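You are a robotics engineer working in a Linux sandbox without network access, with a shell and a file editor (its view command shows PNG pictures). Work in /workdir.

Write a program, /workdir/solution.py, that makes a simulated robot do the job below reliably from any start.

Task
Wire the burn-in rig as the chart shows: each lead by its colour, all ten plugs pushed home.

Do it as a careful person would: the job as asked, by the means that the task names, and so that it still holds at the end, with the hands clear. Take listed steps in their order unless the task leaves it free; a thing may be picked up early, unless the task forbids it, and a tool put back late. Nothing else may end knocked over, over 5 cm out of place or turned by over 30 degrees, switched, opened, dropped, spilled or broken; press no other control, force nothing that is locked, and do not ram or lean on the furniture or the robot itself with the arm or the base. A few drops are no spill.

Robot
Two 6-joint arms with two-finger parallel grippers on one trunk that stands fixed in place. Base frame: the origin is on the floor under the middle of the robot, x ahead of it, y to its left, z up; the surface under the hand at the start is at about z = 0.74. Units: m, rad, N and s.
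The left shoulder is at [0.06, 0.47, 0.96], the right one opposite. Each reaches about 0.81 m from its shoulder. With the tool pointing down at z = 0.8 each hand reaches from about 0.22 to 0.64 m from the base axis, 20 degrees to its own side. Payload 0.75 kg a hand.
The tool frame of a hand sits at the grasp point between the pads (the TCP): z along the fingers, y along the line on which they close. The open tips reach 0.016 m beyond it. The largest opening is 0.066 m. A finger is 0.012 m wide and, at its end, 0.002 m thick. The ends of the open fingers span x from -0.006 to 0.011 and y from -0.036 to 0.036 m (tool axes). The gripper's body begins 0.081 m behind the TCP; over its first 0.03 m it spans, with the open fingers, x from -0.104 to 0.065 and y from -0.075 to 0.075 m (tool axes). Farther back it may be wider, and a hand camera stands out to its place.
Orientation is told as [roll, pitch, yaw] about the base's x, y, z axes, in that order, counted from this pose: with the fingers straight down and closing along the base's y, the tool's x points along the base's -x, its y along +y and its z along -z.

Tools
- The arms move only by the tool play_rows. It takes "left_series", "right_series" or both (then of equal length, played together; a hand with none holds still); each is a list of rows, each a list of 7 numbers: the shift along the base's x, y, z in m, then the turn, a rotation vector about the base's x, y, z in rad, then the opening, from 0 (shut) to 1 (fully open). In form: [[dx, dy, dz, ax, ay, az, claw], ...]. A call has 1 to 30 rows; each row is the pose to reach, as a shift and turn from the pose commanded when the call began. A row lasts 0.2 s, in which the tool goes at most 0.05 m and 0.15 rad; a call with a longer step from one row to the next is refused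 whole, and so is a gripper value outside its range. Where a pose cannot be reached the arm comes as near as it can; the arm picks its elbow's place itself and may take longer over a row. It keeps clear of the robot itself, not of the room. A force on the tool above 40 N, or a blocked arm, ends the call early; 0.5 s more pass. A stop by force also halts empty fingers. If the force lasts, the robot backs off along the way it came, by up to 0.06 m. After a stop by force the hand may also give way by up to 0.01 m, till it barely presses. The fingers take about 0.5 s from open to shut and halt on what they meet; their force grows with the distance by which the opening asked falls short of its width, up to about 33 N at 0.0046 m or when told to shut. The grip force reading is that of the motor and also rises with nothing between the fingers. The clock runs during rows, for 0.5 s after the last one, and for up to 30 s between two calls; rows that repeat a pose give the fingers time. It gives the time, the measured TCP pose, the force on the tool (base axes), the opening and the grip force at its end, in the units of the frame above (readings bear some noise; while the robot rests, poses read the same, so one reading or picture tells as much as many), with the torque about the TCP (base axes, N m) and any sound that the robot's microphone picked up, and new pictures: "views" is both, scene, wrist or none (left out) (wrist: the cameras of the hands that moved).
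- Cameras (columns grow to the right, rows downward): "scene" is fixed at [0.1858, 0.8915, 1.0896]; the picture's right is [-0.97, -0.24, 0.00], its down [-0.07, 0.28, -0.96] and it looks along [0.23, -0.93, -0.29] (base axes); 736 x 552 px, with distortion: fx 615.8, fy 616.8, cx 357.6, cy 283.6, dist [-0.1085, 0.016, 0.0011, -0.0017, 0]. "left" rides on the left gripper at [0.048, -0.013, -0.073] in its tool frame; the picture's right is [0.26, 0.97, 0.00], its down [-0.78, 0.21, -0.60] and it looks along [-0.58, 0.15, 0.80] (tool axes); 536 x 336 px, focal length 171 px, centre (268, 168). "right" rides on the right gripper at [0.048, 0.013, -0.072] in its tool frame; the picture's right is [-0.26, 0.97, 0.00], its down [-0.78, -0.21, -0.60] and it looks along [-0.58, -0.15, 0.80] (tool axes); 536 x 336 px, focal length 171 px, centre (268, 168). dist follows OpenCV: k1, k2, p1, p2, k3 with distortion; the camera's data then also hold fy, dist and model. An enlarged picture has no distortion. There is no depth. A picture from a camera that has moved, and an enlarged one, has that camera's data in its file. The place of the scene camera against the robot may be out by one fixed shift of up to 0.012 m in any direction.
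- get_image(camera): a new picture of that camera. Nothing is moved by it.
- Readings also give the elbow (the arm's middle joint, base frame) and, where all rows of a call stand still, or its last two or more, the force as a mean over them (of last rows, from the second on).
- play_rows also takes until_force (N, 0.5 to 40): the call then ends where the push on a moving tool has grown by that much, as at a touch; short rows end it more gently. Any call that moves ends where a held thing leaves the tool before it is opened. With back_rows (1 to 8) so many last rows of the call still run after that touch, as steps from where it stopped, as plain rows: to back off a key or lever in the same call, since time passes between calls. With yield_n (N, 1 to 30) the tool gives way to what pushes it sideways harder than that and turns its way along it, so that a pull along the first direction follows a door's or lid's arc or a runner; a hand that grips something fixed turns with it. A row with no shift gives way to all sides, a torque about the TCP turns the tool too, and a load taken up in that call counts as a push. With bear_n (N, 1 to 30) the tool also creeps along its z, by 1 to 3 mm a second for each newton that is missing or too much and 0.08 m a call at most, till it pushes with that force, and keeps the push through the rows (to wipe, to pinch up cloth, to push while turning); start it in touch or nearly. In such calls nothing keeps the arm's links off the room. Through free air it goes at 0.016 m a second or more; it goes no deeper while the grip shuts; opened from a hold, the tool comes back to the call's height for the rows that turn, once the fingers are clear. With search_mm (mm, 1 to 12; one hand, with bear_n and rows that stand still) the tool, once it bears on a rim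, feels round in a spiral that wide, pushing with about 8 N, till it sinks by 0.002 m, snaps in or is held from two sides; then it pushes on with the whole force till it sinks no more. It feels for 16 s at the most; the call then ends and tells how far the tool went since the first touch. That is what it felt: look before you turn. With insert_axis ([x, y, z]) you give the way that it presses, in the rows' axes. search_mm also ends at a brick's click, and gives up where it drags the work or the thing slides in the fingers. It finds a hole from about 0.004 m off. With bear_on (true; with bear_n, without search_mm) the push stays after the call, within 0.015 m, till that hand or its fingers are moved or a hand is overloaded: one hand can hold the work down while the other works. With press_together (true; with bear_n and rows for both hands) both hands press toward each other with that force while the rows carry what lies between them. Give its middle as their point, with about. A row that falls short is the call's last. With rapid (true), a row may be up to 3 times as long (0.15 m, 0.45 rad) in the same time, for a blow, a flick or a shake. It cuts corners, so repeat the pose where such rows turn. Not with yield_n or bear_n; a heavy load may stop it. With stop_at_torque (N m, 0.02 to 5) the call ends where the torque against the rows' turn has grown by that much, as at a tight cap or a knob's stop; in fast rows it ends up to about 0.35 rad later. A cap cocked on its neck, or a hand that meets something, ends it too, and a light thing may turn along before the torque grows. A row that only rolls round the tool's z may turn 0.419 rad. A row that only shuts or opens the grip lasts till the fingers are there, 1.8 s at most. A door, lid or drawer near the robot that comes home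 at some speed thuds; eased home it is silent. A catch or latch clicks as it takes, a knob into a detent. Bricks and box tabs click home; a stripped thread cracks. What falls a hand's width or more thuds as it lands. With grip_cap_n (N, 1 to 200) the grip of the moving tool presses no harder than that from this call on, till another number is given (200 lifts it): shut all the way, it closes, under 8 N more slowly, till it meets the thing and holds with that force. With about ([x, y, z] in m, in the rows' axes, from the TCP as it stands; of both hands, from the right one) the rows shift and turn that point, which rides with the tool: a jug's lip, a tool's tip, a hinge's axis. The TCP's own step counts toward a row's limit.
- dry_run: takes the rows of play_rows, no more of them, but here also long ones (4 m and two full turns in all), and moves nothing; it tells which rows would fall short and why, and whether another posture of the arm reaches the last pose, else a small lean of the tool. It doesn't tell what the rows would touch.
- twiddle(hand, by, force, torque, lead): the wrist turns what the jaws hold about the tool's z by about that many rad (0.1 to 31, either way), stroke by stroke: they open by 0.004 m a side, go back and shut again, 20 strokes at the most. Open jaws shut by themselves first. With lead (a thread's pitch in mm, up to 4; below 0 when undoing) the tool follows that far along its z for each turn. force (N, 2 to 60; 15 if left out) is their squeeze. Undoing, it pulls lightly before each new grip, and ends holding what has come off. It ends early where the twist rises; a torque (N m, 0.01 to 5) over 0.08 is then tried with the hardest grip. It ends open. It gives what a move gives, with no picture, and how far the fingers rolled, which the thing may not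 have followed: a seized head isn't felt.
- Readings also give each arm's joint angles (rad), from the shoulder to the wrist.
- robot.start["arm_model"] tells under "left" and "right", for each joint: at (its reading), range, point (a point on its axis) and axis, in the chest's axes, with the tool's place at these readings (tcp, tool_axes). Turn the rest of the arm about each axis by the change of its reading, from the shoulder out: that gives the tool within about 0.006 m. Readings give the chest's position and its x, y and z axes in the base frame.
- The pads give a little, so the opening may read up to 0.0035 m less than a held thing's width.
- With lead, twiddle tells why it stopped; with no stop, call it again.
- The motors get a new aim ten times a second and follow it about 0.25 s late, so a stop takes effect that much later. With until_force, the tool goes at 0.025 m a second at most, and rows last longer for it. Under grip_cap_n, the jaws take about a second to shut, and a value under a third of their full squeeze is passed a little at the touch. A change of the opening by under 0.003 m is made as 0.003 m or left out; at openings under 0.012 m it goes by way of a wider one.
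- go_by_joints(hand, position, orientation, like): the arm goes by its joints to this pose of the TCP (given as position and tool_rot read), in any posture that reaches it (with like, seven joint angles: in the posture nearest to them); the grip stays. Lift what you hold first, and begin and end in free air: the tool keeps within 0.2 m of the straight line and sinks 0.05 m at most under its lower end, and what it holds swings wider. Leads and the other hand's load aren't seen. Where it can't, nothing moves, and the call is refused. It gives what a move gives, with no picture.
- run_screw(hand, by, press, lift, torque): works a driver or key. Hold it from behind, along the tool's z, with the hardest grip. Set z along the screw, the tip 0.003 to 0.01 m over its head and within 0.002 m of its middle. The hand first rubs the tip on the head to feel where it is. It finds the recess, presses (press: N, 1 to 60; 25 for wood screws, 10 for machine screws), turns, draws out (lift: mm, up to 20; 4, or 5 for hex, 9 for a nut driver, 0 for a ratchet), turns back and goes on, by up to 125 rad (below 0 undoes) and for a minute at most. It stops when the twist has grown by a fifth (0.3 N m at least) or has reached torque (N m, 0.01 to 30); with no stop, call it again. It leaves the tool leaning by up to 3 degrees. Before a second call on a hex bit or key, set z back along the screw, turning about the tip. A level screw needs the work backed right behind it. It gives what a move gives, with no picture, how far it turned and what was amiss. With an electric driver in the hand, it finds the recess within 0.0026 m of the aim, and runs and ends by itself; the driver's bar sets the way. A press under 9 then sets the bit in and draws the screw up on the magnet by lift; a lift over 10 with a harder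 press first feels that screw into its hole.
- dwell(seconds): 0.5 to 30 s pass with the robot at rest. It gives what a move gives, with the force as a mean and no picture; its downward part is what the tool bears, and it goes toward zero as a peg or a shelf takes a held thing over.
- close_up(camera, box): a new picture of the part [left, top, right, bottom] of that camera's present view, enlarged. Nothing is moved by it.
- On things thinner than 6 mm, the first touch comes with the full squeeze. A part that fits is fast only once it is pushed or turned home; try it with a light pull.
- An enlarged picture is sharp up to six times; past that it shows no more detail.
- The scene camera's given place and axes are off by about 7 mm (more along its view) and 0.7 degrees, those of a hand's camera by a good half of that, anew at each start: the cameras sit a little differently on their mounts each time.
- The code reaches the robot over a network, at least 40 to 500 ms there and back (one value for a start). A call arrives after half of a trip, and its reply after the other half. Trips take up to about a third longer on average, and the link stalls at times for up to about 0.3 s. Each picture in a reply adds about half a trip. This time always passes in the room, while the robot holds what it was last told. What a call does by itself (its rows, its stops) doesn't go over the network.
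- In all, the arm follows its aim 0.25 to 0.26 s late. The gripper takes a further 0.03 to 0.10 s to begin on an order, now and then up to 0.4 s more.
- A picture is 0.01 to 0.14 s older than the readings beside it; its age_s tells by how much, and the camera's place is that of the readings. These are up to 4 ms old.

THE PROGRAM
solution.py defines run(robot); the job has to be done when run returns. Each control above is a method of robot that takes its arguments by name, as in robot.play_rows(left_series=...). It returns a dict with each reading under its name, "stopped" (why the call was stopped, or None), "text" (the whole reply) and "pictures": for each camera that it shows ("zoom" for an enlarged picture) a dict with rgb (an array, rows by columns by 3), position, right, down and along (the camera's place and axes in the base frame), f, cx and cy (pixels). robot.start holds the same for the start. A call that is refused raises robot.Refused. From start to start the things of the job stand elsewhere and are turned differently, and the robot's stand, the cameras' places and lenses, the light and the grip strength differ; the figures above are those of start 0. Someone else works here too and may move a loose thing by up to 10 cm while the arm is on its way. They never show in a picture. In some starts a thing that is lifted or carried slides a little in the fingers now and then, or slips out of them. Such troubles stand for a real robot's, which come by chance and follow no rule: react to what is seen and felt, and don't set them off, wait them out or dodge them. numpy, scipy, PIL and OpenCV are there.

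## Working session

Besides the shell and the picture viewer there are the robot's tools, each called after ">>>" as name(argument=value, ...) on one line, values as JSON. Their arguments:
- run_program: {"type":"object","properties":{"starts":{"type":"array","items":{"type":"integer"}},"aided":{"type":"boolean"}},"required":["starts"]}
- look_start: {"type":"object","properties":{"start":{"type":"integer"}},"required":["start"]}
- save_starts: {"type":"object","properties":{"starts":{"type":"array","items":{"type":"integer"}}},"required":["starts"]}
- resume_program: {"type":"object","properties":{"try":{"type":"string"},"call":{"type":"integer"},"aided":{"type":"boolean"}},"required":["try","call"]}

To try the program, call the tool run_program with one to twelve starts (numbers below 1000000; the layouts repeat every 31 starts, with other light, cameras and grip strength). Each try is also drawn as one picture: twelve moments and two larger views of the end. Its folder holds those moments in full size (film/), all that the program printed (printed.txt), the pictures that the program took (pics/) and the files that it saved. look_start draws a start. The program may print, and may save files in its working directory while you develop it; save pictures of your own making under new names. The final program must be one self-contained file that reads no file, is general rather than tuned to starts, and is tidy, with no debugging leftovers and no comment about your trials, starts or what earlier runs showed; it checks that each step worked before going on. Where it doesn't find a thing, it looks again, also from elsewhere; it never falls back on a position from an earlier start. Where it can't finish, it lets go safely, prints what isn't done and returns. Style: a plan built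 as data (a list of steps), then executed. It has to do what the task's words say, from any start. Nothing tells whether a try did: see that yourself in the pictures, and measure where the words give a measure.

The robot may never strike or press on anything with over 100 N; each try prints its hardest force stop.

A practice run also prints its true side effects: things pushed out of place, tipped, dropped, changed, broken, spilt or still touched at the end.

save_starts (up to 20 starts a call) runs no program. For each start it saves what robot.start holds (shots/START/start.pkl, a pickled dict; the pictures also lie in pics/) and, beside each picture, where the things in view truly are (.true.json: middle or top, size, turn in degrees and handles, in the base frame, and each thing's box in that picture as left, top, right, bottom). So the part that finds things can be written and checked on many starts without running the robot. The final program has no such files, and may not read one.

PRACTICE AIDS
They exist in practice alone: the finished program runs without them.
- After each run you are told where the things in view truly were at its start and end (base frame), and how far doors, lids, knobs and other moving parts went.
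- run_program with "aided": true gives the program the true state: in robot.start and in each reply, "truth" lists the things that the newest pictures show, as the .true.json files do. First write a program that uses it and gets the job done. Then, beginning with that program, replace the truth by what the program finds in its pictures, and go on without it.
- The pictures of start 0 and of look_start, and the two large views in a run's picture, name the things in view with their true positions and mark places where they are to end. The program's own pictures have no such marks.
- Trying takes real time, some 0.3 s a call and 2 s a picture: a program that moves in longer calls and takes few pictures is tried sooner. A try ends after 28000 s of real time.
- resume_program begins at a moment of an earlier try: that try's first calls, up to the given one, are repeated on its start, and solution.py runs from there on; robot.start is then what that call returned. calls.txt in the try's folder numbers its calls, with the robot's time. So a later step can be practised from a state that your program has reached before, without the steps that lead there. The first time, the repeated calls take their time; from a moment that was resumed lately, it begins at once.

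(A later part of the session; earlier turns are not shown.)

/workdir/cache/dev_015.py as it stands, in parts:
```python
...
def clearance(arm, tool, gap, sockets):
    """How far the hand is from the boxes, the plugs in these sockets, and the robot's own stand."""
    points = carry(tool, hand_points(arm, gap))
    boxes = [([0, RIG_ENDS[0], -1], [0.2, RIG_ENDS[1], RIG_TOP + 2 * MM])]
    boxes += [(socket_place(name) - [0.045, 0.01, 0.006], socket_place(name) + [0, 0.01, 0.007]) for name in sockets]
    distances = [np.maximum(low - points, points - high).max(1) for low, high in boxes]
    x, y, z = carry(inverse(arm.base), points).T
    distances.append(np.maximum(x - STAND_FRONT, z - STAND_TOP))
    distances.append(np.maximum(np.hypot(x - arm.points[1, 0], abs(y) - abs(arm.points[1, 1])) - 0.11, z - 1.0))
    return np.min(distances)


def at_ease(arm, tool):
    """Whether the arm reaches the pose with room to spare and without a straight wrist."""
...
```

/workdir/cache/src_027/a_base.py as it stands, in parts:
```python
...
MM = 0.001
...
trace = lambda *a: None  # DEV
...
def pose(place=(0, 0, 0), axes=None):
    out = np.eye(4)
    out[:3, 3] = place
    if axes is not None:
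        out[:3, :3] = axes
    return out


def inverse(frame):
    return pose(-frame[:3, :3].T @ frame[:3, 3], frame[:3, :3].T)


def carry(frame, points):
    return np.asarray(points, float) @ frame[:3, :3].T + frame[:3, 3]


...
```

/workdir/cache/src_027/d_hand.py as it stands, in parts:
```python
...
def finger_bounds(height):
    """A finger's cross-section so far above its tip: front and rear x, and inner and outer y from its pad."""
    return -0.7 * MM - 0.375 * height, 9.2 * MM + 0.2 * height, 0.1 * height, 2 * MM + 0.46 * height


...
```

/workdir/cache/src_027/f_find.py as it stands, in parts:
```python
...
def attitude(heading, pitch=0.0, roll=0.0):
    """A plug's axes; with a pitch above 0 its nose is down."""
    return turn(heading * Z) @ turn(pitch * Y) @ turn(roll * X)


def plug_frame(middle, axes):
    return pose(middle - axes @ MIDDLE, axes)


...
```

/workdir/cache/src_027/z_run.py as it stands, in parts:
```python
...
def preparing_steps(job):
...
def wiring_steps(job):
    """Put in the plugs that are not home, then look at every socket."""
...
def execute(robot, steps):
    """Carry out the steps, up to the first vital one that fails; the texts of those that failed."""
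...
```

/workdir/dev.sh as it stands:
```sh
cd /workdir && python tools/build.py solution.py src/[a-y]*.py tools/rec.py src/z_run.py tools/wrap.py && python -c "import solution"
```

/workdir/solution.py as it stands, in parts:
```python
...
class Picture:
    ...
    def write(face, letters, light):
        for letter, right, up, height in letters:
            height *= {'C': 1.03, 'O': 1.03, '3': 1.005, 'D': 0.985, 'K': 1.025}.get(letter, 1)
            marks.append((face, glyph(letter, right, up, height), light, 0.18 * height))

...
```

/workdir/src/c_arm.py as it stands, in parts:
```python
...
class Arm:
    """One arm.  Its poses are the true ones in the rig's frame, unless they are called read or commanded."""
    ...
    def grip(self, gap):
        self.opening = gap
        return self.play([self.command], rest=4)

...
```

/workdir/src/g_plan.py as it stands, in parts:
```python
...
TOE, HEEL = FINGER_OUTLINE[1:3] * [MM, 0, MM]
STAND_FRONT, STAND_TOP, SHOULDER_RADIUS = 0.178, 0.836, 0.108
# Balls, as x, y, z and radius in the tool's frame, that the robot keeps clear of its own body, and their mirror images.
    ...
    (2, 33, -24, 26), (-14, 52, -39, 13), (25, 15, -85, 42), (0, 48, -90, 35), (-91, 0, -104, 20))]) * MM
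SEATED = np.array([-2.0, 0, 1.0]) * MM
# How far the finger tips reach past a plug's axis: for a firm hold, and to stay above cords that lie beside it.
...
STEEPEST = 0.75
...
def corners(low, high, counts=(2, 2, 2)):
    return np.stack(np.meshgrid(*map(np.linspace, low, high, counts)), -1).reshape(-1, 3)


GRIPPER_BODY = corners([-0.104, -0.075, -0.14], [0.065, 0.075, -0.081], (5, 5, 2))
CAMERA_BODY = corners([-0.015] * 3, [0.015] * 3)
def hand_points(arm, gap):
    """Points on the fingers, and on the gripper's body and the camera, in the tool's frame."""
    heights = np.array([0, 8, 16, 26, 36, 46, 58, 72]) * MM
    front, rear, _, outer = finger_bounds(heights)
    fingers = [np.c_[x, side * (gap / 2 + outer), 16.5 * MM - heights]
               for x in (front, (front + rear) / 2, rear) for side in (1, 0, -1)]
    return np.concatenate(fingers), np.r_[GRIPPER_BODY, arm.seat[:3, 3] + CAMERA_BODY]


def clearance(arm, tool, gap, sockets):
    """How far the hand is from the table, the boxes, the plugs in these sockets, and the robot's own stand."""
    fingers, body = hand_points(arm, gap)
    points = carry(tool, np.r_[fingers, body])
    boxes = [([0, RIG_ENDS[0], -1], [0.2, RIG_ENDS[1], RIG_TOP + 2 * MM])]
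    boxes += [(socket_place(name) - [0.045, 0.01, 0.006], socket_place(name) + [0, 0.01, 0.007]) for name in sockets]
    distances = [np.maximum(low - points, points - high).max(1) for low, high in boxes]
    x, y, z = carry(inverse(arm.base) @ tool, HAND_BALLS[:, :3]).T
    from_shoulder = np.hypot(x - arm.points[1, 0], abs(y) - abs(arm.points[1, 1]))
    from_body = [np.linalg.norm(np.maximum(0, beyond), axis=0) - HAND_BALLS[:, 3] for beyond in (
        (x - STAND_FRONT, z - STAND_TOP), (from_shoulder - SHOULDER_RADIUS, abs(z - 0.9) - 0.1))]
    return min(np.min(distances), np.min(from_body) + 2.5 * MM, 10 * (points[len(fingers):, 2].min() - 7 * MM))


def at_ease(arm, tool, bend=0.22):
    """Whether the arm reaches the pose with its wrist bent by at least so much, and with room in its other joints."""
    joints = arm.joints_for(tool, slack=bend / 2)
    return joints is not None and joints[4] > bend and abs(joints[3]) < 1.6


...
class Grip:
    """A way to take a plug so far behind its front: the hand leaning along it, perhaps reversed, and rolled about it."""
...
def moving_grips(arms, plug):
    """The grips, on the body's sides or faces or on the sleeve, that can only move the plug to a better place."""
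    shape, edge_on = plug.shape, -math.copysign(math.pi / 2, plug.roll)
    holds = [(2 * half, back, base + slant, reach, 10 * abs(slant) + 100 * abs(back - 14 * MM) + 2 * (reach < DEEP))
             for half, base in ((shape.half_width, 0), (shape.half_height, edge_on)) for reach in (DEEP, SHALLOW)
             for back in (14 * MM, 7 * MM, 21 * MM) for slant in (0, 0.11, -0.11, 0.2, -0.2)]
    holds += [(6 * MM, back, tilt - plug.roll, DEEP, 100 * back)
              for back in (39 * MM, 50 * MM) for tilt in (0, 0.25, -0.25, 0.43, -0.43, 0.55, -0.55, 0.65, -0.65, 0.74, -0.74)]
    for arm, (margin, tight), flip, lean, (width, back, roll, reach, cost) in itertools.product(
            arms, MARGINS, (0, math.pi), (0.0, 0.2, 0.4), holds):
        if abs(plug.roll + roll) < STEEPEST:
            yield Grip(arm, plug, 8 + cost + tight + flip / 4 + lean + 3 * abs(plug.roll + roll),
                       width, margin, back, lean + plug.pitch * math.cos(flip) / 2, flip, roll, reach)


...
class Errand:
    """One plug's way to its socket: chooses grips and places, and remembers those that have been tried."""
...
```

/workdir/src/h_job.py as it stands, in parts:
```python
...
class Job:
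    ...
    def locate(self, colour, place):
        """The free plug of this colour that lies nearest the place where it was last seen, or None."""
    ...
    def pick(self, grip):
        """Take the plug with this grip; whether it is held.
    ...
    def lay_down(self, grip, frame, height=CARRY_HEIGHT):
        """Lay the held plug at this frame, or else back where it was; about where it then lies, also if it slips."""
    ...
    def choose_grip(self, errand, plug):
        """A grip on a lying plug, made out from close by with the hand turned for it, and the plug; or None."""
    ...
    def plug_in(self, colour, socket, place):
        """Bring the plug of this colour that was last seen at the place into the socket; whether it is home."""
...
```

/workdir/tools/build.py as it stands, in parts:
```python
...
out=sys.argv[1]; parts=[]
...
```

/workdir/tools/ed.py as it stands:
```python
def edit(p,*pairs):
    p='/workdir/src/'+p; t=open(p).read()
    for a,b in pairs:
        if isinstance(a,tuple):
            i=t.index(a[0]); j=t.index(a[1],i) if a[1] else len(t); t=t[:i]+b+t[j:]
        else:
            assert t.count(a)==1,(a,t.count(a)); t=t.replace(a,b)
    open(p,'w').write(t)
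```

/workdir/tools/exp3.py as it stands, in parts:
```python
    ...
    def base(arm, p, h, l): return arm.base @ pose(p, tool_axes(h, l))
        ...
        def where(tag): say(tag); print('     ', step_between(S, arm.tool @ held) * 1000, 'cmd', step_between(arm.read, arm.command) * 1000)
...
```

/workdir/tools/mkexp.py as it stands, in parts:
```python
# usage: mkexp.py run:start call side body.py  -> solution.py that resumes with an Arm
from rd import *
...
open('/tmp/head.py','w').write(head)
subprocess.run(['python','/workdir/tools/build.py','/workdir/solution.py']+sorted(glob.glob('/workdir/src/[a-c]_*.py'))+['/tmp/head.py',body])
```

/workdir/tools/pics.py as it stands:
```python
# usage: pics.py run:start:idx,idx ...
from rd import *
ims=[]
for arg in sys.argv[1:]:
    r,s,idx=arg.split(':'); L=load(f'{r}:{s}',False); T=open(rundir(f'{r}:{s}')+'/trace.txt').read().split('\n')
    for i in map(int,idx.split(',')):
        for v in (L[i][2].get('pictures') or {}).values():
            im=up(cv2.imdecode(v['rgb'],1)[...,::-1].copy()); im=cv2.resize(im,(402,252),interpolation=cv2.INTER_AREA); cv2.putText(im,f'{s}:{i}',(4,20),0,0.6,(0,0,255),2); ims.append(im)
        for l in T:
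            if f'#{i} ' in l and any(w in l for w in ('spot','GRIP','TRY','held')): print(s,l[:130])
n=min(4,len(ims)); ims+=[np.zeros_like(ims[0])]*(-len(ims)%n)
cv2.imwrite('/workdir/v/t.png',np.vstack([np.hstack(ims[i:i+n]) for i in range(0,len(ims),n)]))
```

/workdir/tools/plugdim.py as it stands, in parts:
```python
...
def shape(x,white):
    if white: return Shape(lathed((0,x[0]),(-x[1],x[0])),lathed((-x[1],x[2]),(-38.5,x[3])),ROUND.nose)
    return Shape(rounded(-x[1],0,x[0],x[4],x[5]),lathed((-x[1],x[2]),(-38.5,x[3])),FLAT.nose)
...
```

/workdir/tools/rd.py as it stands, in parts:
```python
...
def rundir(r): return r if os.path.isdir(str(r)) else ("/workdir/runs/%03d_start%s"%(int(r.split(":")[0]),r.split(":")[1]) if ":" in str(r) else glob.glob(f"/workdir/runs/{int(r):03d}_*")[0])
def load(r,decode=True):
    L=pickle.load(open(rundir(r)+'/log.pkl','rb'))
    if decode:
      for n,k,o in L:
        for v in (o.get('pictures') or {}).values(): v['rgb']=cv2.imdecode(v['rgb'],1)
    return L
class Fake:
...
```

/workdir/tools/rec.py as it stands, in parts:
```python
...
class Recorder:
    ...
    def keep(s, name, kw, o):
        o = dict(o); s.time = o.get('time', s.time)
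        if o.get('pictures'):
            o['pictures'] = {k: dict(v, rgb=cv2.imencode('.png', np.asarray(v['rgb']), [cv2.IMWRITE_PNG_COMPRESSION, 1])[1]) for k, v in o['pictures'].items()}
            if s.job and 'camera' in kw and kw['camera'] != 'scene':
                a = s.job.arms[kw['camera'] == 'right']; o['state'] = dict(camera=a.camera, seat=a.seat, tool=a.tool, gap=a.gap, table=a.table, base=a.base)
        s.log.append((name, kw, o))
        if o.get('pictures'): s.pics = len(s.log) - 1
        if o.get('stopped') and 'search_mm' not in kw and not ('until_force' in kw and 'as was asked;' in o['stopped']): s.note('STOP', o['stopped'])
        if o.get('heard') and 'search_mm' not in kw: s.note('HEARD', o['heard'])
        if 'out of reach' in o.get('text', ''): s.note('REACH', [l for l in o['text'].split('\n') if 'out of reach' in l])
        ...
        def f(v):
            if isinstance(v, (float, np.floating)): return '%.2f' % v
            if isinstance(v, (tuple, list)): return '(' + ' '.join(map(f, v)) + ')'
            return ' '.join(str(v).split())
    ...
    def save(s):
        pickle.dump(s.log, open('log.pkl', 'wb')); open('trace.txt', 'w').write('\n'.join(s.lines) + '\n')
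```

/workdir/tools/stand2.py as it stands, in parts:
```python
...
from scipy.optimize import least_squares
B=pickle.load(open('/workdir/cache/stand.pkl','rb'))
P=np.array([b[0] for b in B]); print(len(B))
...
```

```bash
cd /workdir; sh dev.sh; cd tools; cat > /tmp/a.py <<'EOF'
from rd import *
import re
from g_plan import *
D=pickle.load(open('/workdir/runs/029_start26/out.pkl','rb'))
st=pickle.load(open('/workdir/shots/2/start.pkl','rb')); a=Arm(Fake(st),'left'); a.base=pose([-5,0,0])
R={}
for y,h,gap,tilt,axes,t in D:
    m=re.search(r'row (\d+): ([^;]*); short by ([\d.]+) m',t)
    if not m: s='none'
    elif m[2].startswith('the arm wo'):
        x=0.30-0.01*(int(m[1])-1)+float(m[3]); s='%3.0f(%3.0f)'%(x*1000,clearance(a,a.base@pose([x,y,0.755],axes),0.03,())*1000)
    else: s='J%3.0f    '%(300-10*(int(m[1])-1))
    R.setdefault((y,h,gap),[]).append(s)
for k,v in R.items(): print(k,*v,sep='\t')
print(D[5][-1][:500])
EOF
PYTHONPATH=. python /tmp/a.py
```

```text
Traceback (most recent call last):
  File "/tmp/a.py", line 1, in <module>
    from rd import *
  File "/workdir/tools/rd.py", line 2, in <module>
    import cv2,numpy as np
ModuleNotFoundError: No module named 'cv2'
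```

```bash
cd /workdir/tools; echo $PYTHONPATH; cp /tmp/a.py stand3.py; python stand3.py
```

```text
(0.05, 0, 0.066)	235( -7)	192(-22)	189( -9)	189(  1)
(0.05, 0, 0.025)	235( -7)	192(-22)	189( -9)	189(  1)
(0.05, 0, 0.0)	235( -7)	192(-22)	189( -9)	189(  1)
(0.05, 0.8, 0.066)	242( -3)	224(  6)	211( -1)	213(  8)
(0.05, 0.8, 0.025)	242( -3)	209( -9)	199(-13)	198( -7)
(0.05, 0.8, 0.0)	242( -3)	200(-18)	191(-21)	189(-16)
(0.05, 1.57, 0.066)	253( -4)	223( -4)	215( -4)	215(  4)
(0.05, 1.57, 0.025)	253( -4)	202(-24)	197(-22)	197(-14)
(0.05, 1.57, 0.0)	253( -4)	190(-24)	184(-24)	184(-24)
(0.05, -0.8, 0.066)	239( -6)	221(  3)	211( -1)	212(  7)
(0.05, -0.8, 0.025)	224(-21)	207(-11)	198(-14)	198( -7)
(0.05, -0.8, 0.0)	224(-21)	197(-21)	189(-23)	189(-16)
(0.05, -1.57, 0.066)	236(-19)	220( -7)	214( -5)	214(  3)
(0.05, -1.57, 0.025)	215(-23)	200(-24)	195(-24)	195(-16)
(0.05, -1.57, 0.0)	201(-31)	188(-24)	184(-24)	182(-24)
(0.05, -2.4, 0.066)	235( -6)	216( -4)	205( -5)	204(  2)
(0.05, -2.4, 0.025)	220(-19)	204(-10)	194(-14)	192(-10)
(0.05, -2.4, 0.0)	211(-23)	194(-20)	187(-21)	184(-18)
(0.05, -3.14, 0.066)	201( -8)	185( -8)	182( -6)	181( -4)
(0.05, -3.14, 0.025)	201( -8)	185( -8)	182( -6)	181( -4)
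(0.05, -3.14, 0.0)	201( -8)	185( -8)	182( -6)	181( -4)
(0.3, 0, 0.066)	231(-11)	188(-26)	185(-13)	185( -3)
(0.3, 0, 0.025)	231(-11)	188(-26)	185(-13)	185( -3)
(0.3, 0, 0.0)	231(-11)	188(-26)	185(-13)	185( -3)
(0.3, 0.8, 0.066)	237( -8)	220(  2)	210( -2)	210(  5)
(0.3, 0.8, 0.025)	222(-23)	206(-12)	197(-15)	195(-10)
(0.3, 0.8, 0.0)	213(-32)	196(-22)	188(-24)	186(-19)
(0.3, 1.57, 0.066)	249( -8)	220( -7)	212( -7)	213(  2)
(0.3, 1.57, 0.025)	249( -8)	200(-24)	194(-24)	194(-17)
(0.3, 1.57, 0.0)	249( -8)	188(-24)	183(-24)	181(-24)
(0.3, -0.8, 0.066)	236( -9)	220(  2)	208( -4)	210(  5)
(0.3, -0.8, 0.025)	236( -9)	206(-12)	197(-15)	195(-10)
(0.3, -0.8, 0.0)	236( -9)	196(-22)	188(-24)	186(-19)
(0.3, -1.57, 0.066)	249( -8)	219( -8)	212( -7)	213(  2)
(0.3, -1.57, 0.025)	249( -8)	200(-24)	194(-24)	194(-17)
(0.3, -1.57, 0.0)	249( -8)	187(-24)	182(-24)	181(-24)
(0.3, -2.4, 0.066)	239( -3)	218( -2)	206( -4)	204(  2)
(0.3, -2.4, 0.025)	239( -3)	204(-10)	194(-14)	192(-10)
(0.3, -2.4, 0.0)	239( -3)	195(-19)	187(-21)	184(-18)
(0.3, -3.14, 0.066)	202( -7)	187( -6)	182( -6)	181( -4)
(0.3, -3.14, 0.025)	201( -8)	187( -6)	182( -6)	180( -5)
(0.3, -3.14, 0.0)	201( -8)	187( -6)	182( -6)	180( -5)
left hand would fall short: row 13, 14, 15, 16, 17, 18, 19, 20 (row 13: the arm would meet the robot's body; short by 0.012 m and 0.0 rad; no clear posture reaches the last pose from here)
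```

```bash
cd /workdir/tools; cat > stand4.py <<'EOF'
from rd import *
import re
from g_plan import *
from scipy.optimize import least_squares
B=[(b[0],0.066,b[1:]) for b in pickle.load(open('/workdir/cache/stand.pkl','rb'))]
n0=len(B)
for y,h,gap,tilt,axes,t in pickle.load(open('/workdir/runs/029_start26/out.pkl','rb')):
    m=re.search(r'row (\d+): ([^;]*); short by ([\d.]+) m',t)
    if m and m[2].startswith('the arm wo'): B.append((pose([0.30-0.01*(int(m[1])-1)+float(m[3]),y,0.755],axes),gap,(y,h,gap,tilt)))
P=np.array([b[0] for b in B]); G=np.array([b[1] for b in B]); print(n0,len(B))
W=np.where(np.arange(len(B))<n0,0.6,1.0)
def dist(p,rides):
    x0,z0,r1=0.178,p[0],p[1]
    S=p[2:].reshape(-1,4); S=np.broadcast_to(S,(len(P),)+S.shape).copy(); S[:,:rides,1]+=G[:,None]/2
    S=np.concatenate([S,S*[1,-1,1,1]],1)
    c=np.einsum('nij,nkj->nki',P[:,:3,:3],S[...,:3])+P[:,None,:3,3]
    def edge(u,v): return np.hypot(np.maximum(u,0),np.maximum(v,0))+np.minimum(np.maximum(u,v),0)
    d=np.minimum(edge(c[...,0]-x0,c[...,2]-z0),edge(np.hypot(c[...,0]-0.06,c[...,1]-0.47)-r1,abs(c[...,2]-0.9)-0.1))
    return (d-S[...,3]).min(1)
rng=np.random.default_rng(0)
for rides,S0 in ((2,[(2,0,-24,24),(0,0,0,10),(25,15,-85,42),(0,48,-90,35),(-91,0,-104,20)]),(2,[(2,0,-24,24),(0,10,-45,15),(25,15,-85,42),(0,48,-90,35),(-91,0,-104,20),(45,0,-80,20)])):
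  best=None
  for t in range(25):
    p=np.r_[0.836+rng.normal(0,0.005),0.108,(np.array(S0)*MM+rng.normal(0,0.007,np.shape(S0))).ravel()]
    r=least_squares(lambda p:dist(p,rides)*1000*W,p,loss='soft_l1',f_scale=1.5,x_scale=0.01,max_nfev=60)
    if best is None or r.cost<best.cost: best=r
  print(best.cost,best.x[:2]*1000,'\n',best.x[2:].reshape(-1,4)*1000); d=dist(best.x,rides)*1000
  print(np.percentile(d[:n0],[0,1,5,25,50,75,95,99,100]),np.percentile(d[n0:],[0,1,5,25,50,75,95,99,100]))
  for i in np.argsort(-abs(d))[:12]: print(B[i][2],'%.3f %.1f'%(B[i][0][0,3],d[i]))
EOF
time python stand4.py
```

```text
369 537
950.7008847859439 [831.84 106.35] 
 [[   2.5     2.64  -49.59   25.39]
 [   3.62    1.14   -4.39    9.74]
 [  39.63   21.31  -88.59   19.93]
 [ -13.94   88.34  -70.17   -6.76]
 [ -84.55   -0.08 -107.24   21.33]]
[-26.78 -10.69  -5.55  -1.95   0.01   2.64   6.76  10.86  12.81] [-8.18 -8.09 -4.11 -1.87  0.1   1.65  6.12  7.62  9.17]
(0.43, -3.14, 0.2, -0.25, 0.8) 0.194 -26.8
(0.43, -3.14, 0.45, 0, 0.8) 0.186 -23.2
(0.55, -2.4, 0, 0, 0.755) 0.261 12.8
(0.55, -0.8, 0, 0.43, 0.8) 0.256 12.8
(0.43, -3.14, 0.2, -0.25, 0.755) 0.242 11.8
(0.55, -0.8, 0.2, 0.25, 0.8) 0.256 11.2
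(0.43, -3.14, 0, 0, 0.8) 0.254 -11.1
(0.3, 0, 0.45, 0, 0.8) 0.210 -11.1
(0.43, -3.14, 0, 0, 0.755) 0.277 10.7
(0.17, 0, 0.45, 0, 0.8) 0.211 -10.5
(0.55, -2.4, 0, -0.43, 0.8) 0.209 -10.4
(0.43, 0.8, 0.45, 0, 0.8) 0.254 10.4
774.9354249702245 [864.12 106.76] 
 [[   3.67    1.39  -16.25   16.05]
 [ -33.83   31.22  -52.74  -11.08]
 [  70.32   32.5   -97.87  -11.19]
 [ -20.85   88.66  -95.46  -13.78]
 [-120.38    0.   -109.57   -9.08]
 [  32.67  -32.82  -85.12    0.25]]
[-21.08  -8.1   -4.53  -1.53  -0.06   1.59   6.67   9.96  14.77] [-11.56  -7.    -4.48  -1.34  -0.06   1.66   5.03   8.06   8.75]
(0.43, -3.14, 0.45, 0, 0.8) 0.186 -21.1
(0.43, -3.14, 0.2, -0.25, 0.8) 0.194 -15.8
(0.43, -3.14, 0.2, -0.25, 0.755) 0.242 14.8
(0.43, -3.14, 0, 0, 0.8) 0.254 -13.8
(0.55, -3.14, 0.45, 0, 0.755) 0.197 12.8
(0.55, 1.57, 0.2, -0.25, 0.8) 0.256 12.4
(0.3, 0.8, 0.0, 0) 0.213 -11.6
(0.55, 1.57, 0.45, 0, 0.8) 0.242 10.9
(0.05, -1.57, 0.0, 0) 0.201 -10.1
(0.55, -3.14, 0, 0, 0.755) 0.267 9.5
(0.55, -2.4, 0, 0, 0.755) 0.261 9.5
(0.55, 0.8, 0, -0.43, 0.755) 0.257 -9.3
real	0m44.619s
user	1m28.302s
sys	0m0.084s
```

```bash
cd /workdir/tools; cat > stand5.py <<'EOF'
from rd import *
import re
from g_plan import *
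from scipy.optimize import least_squares
B=[(b[0],0.066,b[1:]) for b in pickle.load(open('/workdir/cache/stand.pkl','rb'))]
n0=len(B)
for y,h,gap,tilt,axes,t in pickle.load(open('/workdir/runs/029_start26/out.pkl','rb')):
    m=re.search(r'row (\d+): ([^;]*); short by ([\d.]+) m',t)
    if m and m[2].startswith('the arm wo'): B.append((pose([0.30-0.01*(int(m[1])-1)+float(m[3]),y,0.755],axes),gap,(y,h,gap,tilt)))
P=np.array([b[0] for b in B]); G=np.array([b[1] for b in B])
def fing(gap,hmax):
    heights=np.array([0,8,16,26,36,46,58,72])*MM
    front,rear,_,outer=finger_bounds(heights); outer=np.minimum(outer,2*MM+0.46*hmax)
    return np.concatenate([np.c_[x,side*(gap/2+outer),16.5*MM-heights] for x in (front,rear) for side in (1,-1)])
def dist(p,parts=False):
    x0,z0,r1,hmax=p[:4]
    F=np.array([fing(g,hmax) for g in G])
    bx=[corners([q[0],-q[2],-0.14],[q[1],q[2],q[3]],(2,2,8)) for q in p[4:].reshape(-1,4)]
    S=np.concatenate([F]+[np.broadcast_to(b,(len(P),)+b.shape) for b in bx],1)
    c=np.einsum('nij,nkj->nki',P[:,:3,:3],S)+P[:,None,:3,3]
    d=np.minimum(np.maximum(c[...,0]-x0,c[...,2]-z0),np.maximum(np.hypot(c[...,0]-0.06,c[...,1]-0.47)-r1,abs(c[...,2]-0.9)-0.1))
    return (d.min(1),d.argmin(1)) if parts else d.min(1)
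def rep(p):
    d,k=dist(p,True); d=d*1000; print(p*1000); print(np.percentile(d[:n0],[0,1,5,25,50,75,95,99,100]),np.percentile(d[n0:],[0,1,5,25,50,75,95,99,100]))
    print('fingers',(k<32).sum(),np.percentile(d[k<32],[0,1,5,25,50,75,95,99,100]))
    for i in np.argsort(-d)[:8]: print(B[i][2],'%.3f %.1f'%(B[i][0][0,3],d[i]),k[i])
rep(np.array([174,836,108,55,-104,65,75,-81])*MM)
rng=np.random.default_rng(0); best=None
for t in range(6):
    p=(np.array([174,836,108,55,-104,0,15,-90,-30,20,75,-81,0,62,30,-65])+rng.normal(0,3,16))*MM
    r=least_squares(lambda p:dist(p)*1000,p,loss='soft_l1',f_scale=1.5,x_scale=0.01,max_nfev=30)
    if best is None or r.cost<best.cost: best=r
print(best.cost); rep(best.x)
EOF
time python stand5.py
```

```text
[ 174.  836.  108.   55. -104.   65.   75.  -81.]
[-59.29 -53.63 -38.64  -9.89  -0.88   0.95   3.68   6.44   7.66] [-6.67 -6.67 -5.16 -0.81  0.    1.26  4.04  5.85  7.1 ]
fingers 297 [-6.67 -5.91 -4.19 -0.97  0.18  1.64  4.25  6.84  7.66]
(0.43, -1.57, 0.45, 0, 0.8) 0.242 7.7 31
(0.05, 0.8, 0.066, 0.3) 0.224 7.1 22
(0.05, 0, 0.2, -0.25, 0.8) 0.215 6.8 23
(0.05, 0, 0.2, 0.25, 0.8) 0.215 6.8 31
(0.05, 0.8, 0, 0.43, 0.755) 0.222 6.6 22
(0.17, 0, 0, -0.43, 0.8) 0.204 6.4 63
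(0.05, 0, 0, -0.43, 0.8) 0.206 6.4 63
(0.05, 0, 0, 0.43, 0.8) 0.206 6.4 47
1071.8720684157806
[ 174.84  828.78   96.49   55.29 -115.14  -72.51   -0.01  -80.61  -17.35   13.82   76.08  -73.88   28.41   60.71   27.33  -59.84]
[-26.48  -7.94  -4.    -0.67   0.09   1.65   6.56   8.74  14.22] [-13.94 -13.14  -6.    -1.82  -0.54   0.56   2.34   3.25   6.17]
fingers 327 [-7.5  -6.01 -4.56 -1.08 -0.    1.14  4.43  7.56  8.93]
(0.55, 0, 0, 0.43, 0.8) 0.232 14.2 111
(0.43, -3.14, 0.2, -0.25, 0.755) 0.242 10.9 55
(0.43, -2.4, 0.2, 0.25, 0.8) 0.241 8.9 14
(0.55, 0, 0, 0, 0.8) 0.212 8.9 104
(0.55, -3.14, 0.45, 0, 0.755) 0.197 8.7 39
(0.05, 0, 0, 0.43, 0.755) 0.244 8.5 108
(0.55, 0, 0.2, -0.25, 0.8) 0.217 8.0 23
(0.43, 1.57, 0, 0, 0.8) 0.239 8.0 21
real	1m8.366s
user	1m8.394s
sys	0m0.108s
```

```bash
cd /workdir; cat > tools/picks.py <<'EOF'
import glob,re,sys,collections
R=collections.defaultdict(list)
for d in sorted(sum([glob.glob('/workdir/runs/%03d_*'%int(r)) for r in sys.argv[1:]],[])):
    try: T=open(d+'/trace.txt').read().split('\n')
    except: continue
    cur=None
    for l in T:
        w=l.split()[2:]
        if not w: continue
        if w[0]=='TRY': col=w[1]
        m=re.match(r'.* GRIP \[(.*)\] (\S+) (\S+) (\S+) \((\S+) (\S+) (\S+) (\S+) (\S+) (\S+) (\S+) (\S+)\)',l)
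        if m:
            back,tilt=float(m[7]),abs(float(m[4])+float(m[10]))
            kind='direct' if m[6]=='direct' else ('sleeve%d'%back if back>30 else 'body'+('S' if float(m[12])<5 else 'D'))
            cur=(kind,round(tilt/0.15)*0.15 ,float(m[11])); res=[d[-11:].split('_')[0][-2:]+':'+d.split('start')[1]+l.split()[1],None,None]; R[cur].append(res)
        m=re.match(r'.* TUG .* \((\S+) relay (\S+) (\S+) (\S+) (\S+) ',l)
        if m: cur=('cord',abs(float(m[5])),16); res=[d.split('start')[1]+l.split()[1],None,None]; R[cur].append(res)
        if cur and w[0]=='gripped': res[1]=float(w[1])
        if cur and w[0]=='laid': res[2]=float(w[1])
        if cur and w[0]=='NOT' and w[2]=='True': res[2]=-1
        if cur and w[0]=='SEATED': res[2]=99
for k in sorted(R):
    v=R[k]; ok=[r for r in v if r[2] is not None and r[2]>0.9]
    print(k[0],'%.2f'%k[1],k[2],f'{len(ok)}/{len(v)}',' '.join(f'{r[0]}({r[1]})' for r in v if r not in ok), '| gaps', sorted(r[1] for r in ok) if k[0][0] in 'sc' else '')
EOF
python tools/picks.py 26 27 28
```

```text
bodyD 0.00 7.0 1/1  | gaps 
bodyD 0.00 12.0 41/41  | gaps 
bodyD 0.15 7.0 1/2 28:26#382(None) | gaps 
bodyD 0.15 12.0 15/17 27:9#727(20.0) 28:20#140(19.8) | gaps 
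bodyD 0.30 12.0 1/1  | gaps 
bodyD 0.45 12.0 1/1  | gaps 
bodyD 0.60 12.0 1/1  | gaps 
bodyS 0.00 7.0 6/6  | gaps 
bodyS 0.00 12.0 6/6  | gaps 
bodyS 0.15 12.0 5/6 27:1#242(5.7) | gaps 
cord 0.00 16 6/7 0#187(0.0) | gaps [1.5, 1.6, 1.9, 2.0, 2.1, 2.3]
cord 0.35 16 0/2 26#420(0.0) 27#64(None) | gaps []
direct 0.00 7.0 11/12 28:21#232(None) | gaps 
direct 0.00 12.0 222/222  | gaps 
direct 0.15 12.0 3/3  | gaps 
direct 0.30 12.0 3/3  | gaps 
sleeve39 0.00 12.0 12/12  | gaps [4.8, 5.0, 5.3, 5.3, 5.3, 5.8, 5.8, 5.9, 5.9, 6.1, 6.2, 6.2]
sleeve39 0.30 7.0 5/5  | gaps [5.3, 5.8, 5.8, 6.2, 6.3]
sleeve39 0.30 12.0 13/13  | gaps [2.0, 2.1, 2.4, 5.0, 5.1, 5.2, 5.2, 5.4, 5.4, 5.5, 5.7, 6.0, 6.1]
sleeve39 0.45 7.0 10/12 28:23#399(0.0) 28:26#368(0.0) | gaps [2.8, 3.1, 5.5, 5.5, 5.9, 6.0, 6.0, 6.1, 6.2, 6.2]
sleeve39 0.45 12.0 11/12 28:26#398(0.0) | gaps [2.2, 2.3, 5.5, 5.7, 5.8, 5.9, 6.0, 6.1, 6.3, 6.3, 6.5]
sleeve39 0.60 7.0 5/12 27:0#167(None) 27:0#174(None) 27:0#180(None) 27:0#211(None) 28:23#419(0.0) 28:27#84(0.0) 28:27#179(0.0) | gaps [2.9, 3.2, 5.1, 5.8, 6.1]
sleeve39 0.60 12.0 3/4 27:16#529(None) | gaps [2.2, 5.4, 5.7]
sleeve39 0.75 7.0 3/7 27:1#234(None) 28:21#573(None) 28:22#59(0.0) 28:26#497(5.8) | gaps [5.6, 5.7, 6.1]
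sleeve39 0.75 12.0 1/3 28:26#533(0.0) 28:26#636(0.0) | gaps [5.0]
sleeve50 0.00 7.0 1/1  | gaps [1.9]
sleeve50 0.00 12.0 2/3 27:1#257(0.8) | gaps [1.8, 1.8]
sleeve50 0.45 12.0 1/1  | gaps [2.7]
sleeve50 0.60 7.0 1/3 27:0#204(None) 28:23#439(0.0) | gaps [2.5]
sleeve50 0.75 7.0 0/1 27:0#220(0.0) | gaps []
sleeve50 0.75 12.0 2/3 28:26#513(0.0) | gaps [2.7, 2.9]
```

```bash
cd /workdir/tools; cat > snap.py <<'EOF'
# usage: snap.py run:start call   -> replays the run offline, saves the Job at the first TRY at or after the call
from rd import *
import importlib.util,zlib
r,N=sys.argv[1],int(sys.argv[2]); L=load(r,False)
spec=importlib.util.spec_from_file_location('solution',rundir(r)+'/solution.py'); S=importlib.util.module_from_spec(spec); sys.modules['solution']=S; spec.loader.exec_module(S)
def dec(o):
    o=dict(o)
    if o.get('pictures'): o['pictures']={k:dict(v,rgb=cv2.imdecode(v['rgb'],1)) for k,v in o['pictures'].items()}
    return o
class Replay:
    Refused=KeyError
    def __init__(s): s.start=dec(L[0][2]); s.n=0
    def __getattr__(s,name):
        def call(**kw):
            s.n+=1; n,k,o=L[s.n]; assert n==name,(s.n,n,name)
            for key in kw:
                if key.endswith('series'): assert np.allclose(kw[key],k[key],atol=2e-4),(s.n,np.abs(np.array(kw[key])-k[key]).max())
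            return dec(o)
        return call
R=Replay()
def hook(*a):
    if a[0]=='TRY' and R.n>=N:
        f=sys._getframe(1).f_locals; job=f['self']
        for arm in job.arms: arm.robot=None; arm.reply={}
        out='/workdir/cache/snap_%s_%d.pkl'%(r.replace(':','_'),R.n)
        open(out,'wb').write(zlib.compress(pickle.dumps((job,f['colour'],f['socket'],f['place'])))); print(out,R.n,a,os.path.getsize(out)); sys.exit()
S.trace=hook
job=S.Job(R); S.execute(R,S.preparing_steps(job))
for _ in range(3): S.execute(R,S.wiring_steps(job))
EOF
cat > mkres.py <<'EOF'
# usage: mkres.py snapfile seconds [body.py] -> solution.py that goes on from the saved Job
import sys,base64,subprocess,glob
blob=base64.b85encode(open(sys.argv[1],'rb').read()).decode()
body=open(sys.argv[3]).read() if len(sys.argv)>3 else 'def body(job,colour,socket,place): print(job.plug_in(colour,socket,place))\n'
open('/tmp/res.py','w').write(f'''
import zlib,base64,io
class U(pickle.Unpickler):
    def find_class(s,m,n): return globals()[n] if m=='solution' else super().find_class(m,n)
{body}
def run(robot):
    global CAP
    CAP=robot.start['time']+{sys.argv[2]}
    job,colour,socket,place=U(io.BytesIO(zlib.decompress(base64.b85decode({blob!r})))).load()
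    robot=Recorder(robot); robot.job=job
    for a in job.arms: a.robot=robot
    try: body(job,colour,socket,place)
    except Cap: print('CAP')
    finally: robot.save()
''')
subprocess.run(['python','/workdir/tools/build.py','/workdir/solution.py']+sorted(glob.glob('/workdir/src/[a-y]*.py'))+['/workdir/tools/rec.py','/workdir/src/z_run.py','/tmp/res.py'])
EOF
(time python snap.py 28:20 360) > /tmp/s1.txt 2>&1 & (time python snap.py 28:26 596) > /tmp/s2.txt 2>&1; wait; cat /tmp/s1.txt /tmp/s2.txt;  python pics.py 28:20:251,254,277,280,285,305,307,330 >/dev/null
```

```text
/workdir/cache/snap_28_20_375.pkl 375 ('TRY', 'yellow', 'DOCK B') 1406904

real	0m34.993s
user	0m33.663s
sys	0m0.709s
/workdir/cache/snap_28_26_613.pkl 613 ('TRY', 'green', 'DOCK C') 1615288

real	0m50.758s
user	0m53.799s
sys	0m0.983s
```

View /workdir/v/t.png

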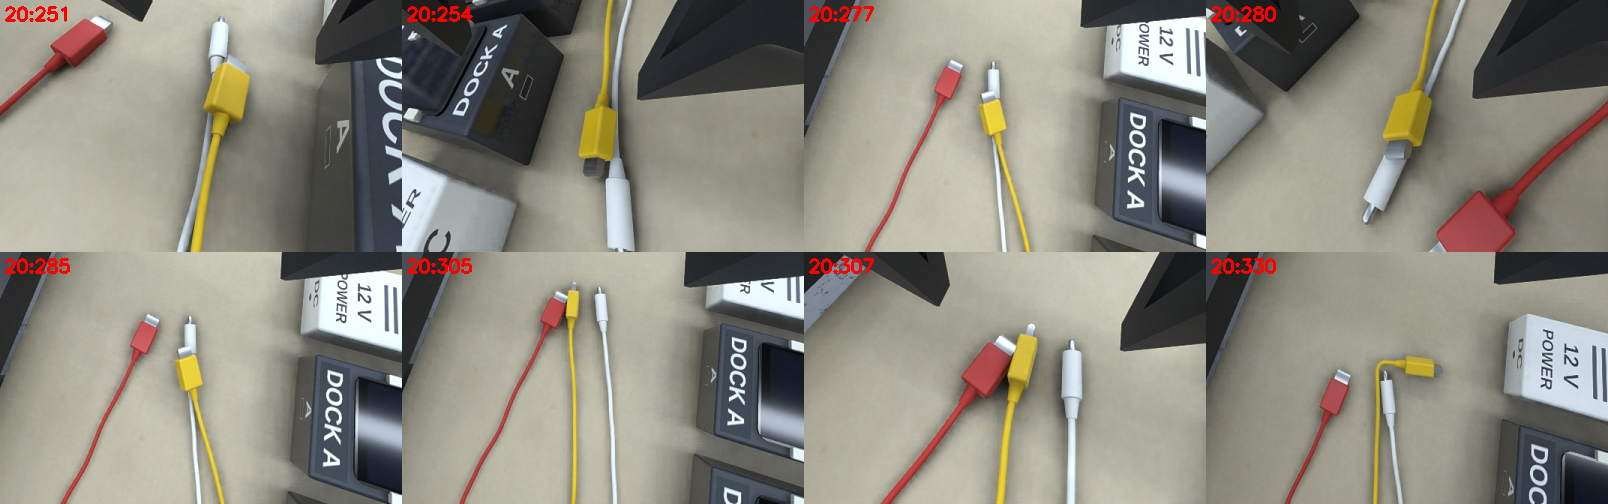

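```bash
cd /workdir/tools; cat > e.py <<'EOF'
from ed import edit
edit('g_plan.py',
 (('STAND_FRONT, STAND_TOP','SEATED = '), 'STAND_FRONT, STAND_TOP, SHOULDER_RADIUS = 0.174, 0.836, 0.108\n'),
 ("-0.081], (5, 5, 2))","-0.081], (5, 5, 3))"),
 ("fingers = [np.c_[x, side * (gap / 2 + outer), 16.5 * MM - heights]","fingers = [np.c_[x, side * (gap / 2 + np.minimum(outer, 27.5 * MM)), 16.5 * MM - heights]"),
 (('    x, y, z = carry(inverse(arm.base) @ tool, HAND','def at_ease'),
'''    x, y, z = carry(inverse(arm.base), points).T
    from_shoulder = np.hypot(x - arm.points[1, 0], abs(y) - abs(arm.points[1, 1]))
    distances += [np.maximum(x - STAND_FRONT, z - STAND_TOP), np.maximum(from_shoulder - SHOULDER_RADIUS, abs(z - 0.9) - 0.1)]
    return min(np.min(distances), 10 * (points[len(fingers):, 2].min() - 7 * MM))


'''),
 ('''        if abs(plug.roll + roll) < STEEPEST:
            yield Grip(arm, plug, 8 + cost + tight + flip / 4 + lean + 3 * abs(plug.roll + roll),''',
  '''        tilt = abs(plug.roll + roll)
        if tilt < STEEPEST:
            yield Grip(arm, plug, 8 + cost + tight + flip / 4 + lean + 3 * tilt + 15 * max(0, tilt - 0.35),'''),
 ("for tilt in (0, 0.25, -0.25, 0.43, -0.43, 0.55, -0.55, 0.65, -0.65, 0.74, -0.74)]","for tilt in (0, 0.2, -0.2, 0.32, -0.32, 0.43, -0.43, 0.55, -0.55, 0.7, -0.7)]"),
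)
EOF
python e.py; cat > /tmp/b1.py <<'EOF'
def body(job,colour,socket,place):
    errand=Errand(job.arms,colour,socket,job.seated)
    for x,y,h in ((-110,390,110),(-150,330,150),(-110,410,110),None and 0 or (0,0,0)):
        plug=job.locate(colour,place); grip,plug=job.choose_grip(errand,plug)
        print(plug.middle/MM,math.degrees(plug.heading),plug.pitch,plug.roll,grip and grip.info)
        if not x or grip is None or grip.direct: break
        print(job.pick(grip),grip.arm.gap)
        place=job.lay_down(grip,plug_frame(np.array([x,y,6])*MM,attitude(math.radians(h))))
EOF
python mkres.py ../cache/snap_28_20_375.pkl 300 /tmp/b1.py; cd ..; python -c "import solution"
```

```text
(no output)
```

>>> resume_program(try="028_start20", call=375)

```text
start 20: the program ran to its end; ended at 808 s after 86 calls; force stops 0; side effects: none; picture: runs/030_start20/film.png
truly, at the start (base frame, m): red lead middle [0.251, -0.062, 0.743]; red plug middle [0.301, 0.205, 0.746], turned -10.0 degrees; red plug middle [0.202, -0.329, 0.746], turned 170.0 degrees; yellow lead middle [0.421, -0.069, 0.743]; yellow plug middle [0.425, 0.163, 0.746], turned -1.0 degrees; yellow plug middle [0.417, -0.3, 0.746], turned 179.0 degrees; green lead middle [0.381, -0.262, 0.745]; green plug middle [0.381, 0.008, 0.752], turned 7.0 degrees; green plug middle [0.355, -0.532, 0.746], turned 173.0 degrees; blue lead middle [0.384, -0.162, 0.743]; blue plug middle [0.357, 0.108, 0.746], turned 7.0 degrees; blue plug middle [0.401, -0.433, 0.746], turned -175.0 degrees; white lead middle [0.354, -0.103, 0.742]; white plug middle [0.391, 0.237, 0.746], turned 16.0 degrees; white plug middle [0.314, -0.449, 0.746], turned 174.0 degrees
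truly, at the end (base frame, m): red lead middle [0.248, -0.061, 0.743]; red plug middle [0.288, 0.208, 0.746], turned -7.0 degrees; red plug middle [0.202, -0.328, 0.746], turned 169.0 degrees; yellow lead middle [0.361, 0.086, 0.751]; yellow plug middle [0.341, 0.292, 0.75], turned -20.0 degrees; yellow plug middle [0.443, -0.016, 0.77], turned -90.0 degrees; green lead middle [0.329, -0.159, 0.75]; green plug middle [0.443, -0.141, 0.77], turned -92.0 degrees; green plug middle [0.323, -0.381, 0.746], turned -168.0 degrees; blue lead middle [0.332, -0.206, 0.753]; blue plug middle [0.443, -0.058, 0.77], turned -91.0 degrees; blue plug middle [0.443, -0.385, 0.77], turned -90.0 degrees; white lead middle [0.342, -0.11, 0.743]; white plug middle [0.362, 0.215, 0.746], turned 34.0 degrees; white plug middle [0.315, -0.448, 0.746], turned -176.0 degrees
[-165.1  218.9    9.2] 34.88767498092974 0.0 1.5502403441996417 ('left', 'relay', 7.0, 0.0, 0, -1.5707963267948966, 12.0, 8.5)
True 0.0109
[-162.8  224.    14.3] 39.187336907262534 0.7820304947781738 -1.42277132800788 ('left', 'relay', 7.0, np.float64(0.5910152473890868), 0, 1.5707963267948966, 12.0, 8.5)
True 0.0109
[-137.1  341.2   10.1] 74.90157334863962 0.0 -0.47554239596905656 ('left', 'relay', 14.0, 0.0, 0, 0.2, 12.0, 8.5)
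True 0.0205
[-115.8  392.4    9.7] 70.26822058947455 0.0 -0.49903286512509926 ('left', 'relay', 14.0, 0.0, 0, 0.2, 12.0, 8.5)
```

```bash
cd /workdir/tools; grep -v -E "spot|sight|label|held|PROBE|near|push|chart" ../runs/030_start20/trace.txt | cut -c1-150; python pics.py 30:20:$(python - <<'EOF'
import re
T=open('/workdir/runs/030_start20/trace.txt').read()
print(','.join(sorted(set(re.findall(r'#(\d+) (?:spot yellow|close)',T)),key=int)))
EOF
) > /dev/null
```

```text
 670 #3 grip (left relay 7.00 0.00 0 1.46 12.00 8.50) 11.37 8.50
 670 #3 place 1.99 ([-120. 180. 6.] -45.00)
 676 #5 close 0.94 [-0.3 1.3 -1.6] 9.22 -0.00 0.00 1.55
 676 #5 grip (left relay 7.00 0.00 0 -1.57 12.00 8.50) 6.97 8.50
 688 #5 lowered [ 3.2 -2.8 0.2 -10.7 -12. -0.5]
 690 #5 gripped 10.90 0.12 [ 2.1 -2.1 -0.7 -7.3 -4.7 0.3]
 703 #5 laid 10.90 [ 1.1 -0.7 1.4 -4.5 -5.2 -0.5]
 710 #29 grip (left relay 7.00 0.40 0 1.57 12.00 8.50) 9.24 8.50
 710 #29 place 0.76 ([-150. 180. 6.] 0.00)
 714 #31 close 0.82 [3.3 2.2 3.4] 14.32 0.10 0.78 -1.42
 714 #31 grip (left relay 7.00 0.59 0 1.57 12.00 8.50) 7.34 8.50
 728 #31 lowered [-1.3 1.1 -2.7 1.8 3.7 4.8]
 730 #31 gripped 10.90 -2.85 [-1.4 0.9 -3.9 1. 3.2 4.9]
 751 #31 laid 10.90 [ 4.6 5.3 7.8 -1.6 1.4 4.2]
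 759 #57 grip (left direct 14.00 0.45 0.00 0.00 12.00 8.50) 0.08 5.63
 763 #59 close 0.95 [0.7 0.2 3.1] 10.12 -0.00 0.00 -0.48
 763 #59 grip (left relay 14.00 0.00 0 0.20 12.00 8.50) 8.83 8.50
 777 #59 lowered [-0.2 -0.9 1.1 -5.1 -1.1 -3.4]
 779 #59 gripped 20.50 1.01 [-0.2 -1. 1.2 -5.2 -1.1 -2.4]
 798 #59 laid 20.20 [ 0.9 0.2 0.1 -1.3 -6.7 3.1]
 804 #84 grip (left relay 14.00 0.00 0 0.20 12.00 8.50) 10.74 6.30
 804 #84 place 1.89 ([-75. 375. 6.] 45.00)
 808 #86 close 0.93 [0.3 0.3 2.3] 9.71 0.00 0.00 -0.50
 808 #86 grip (left relay 14.00 0.00 0 0.20 12.00 8.50) 8.90 7.82
```

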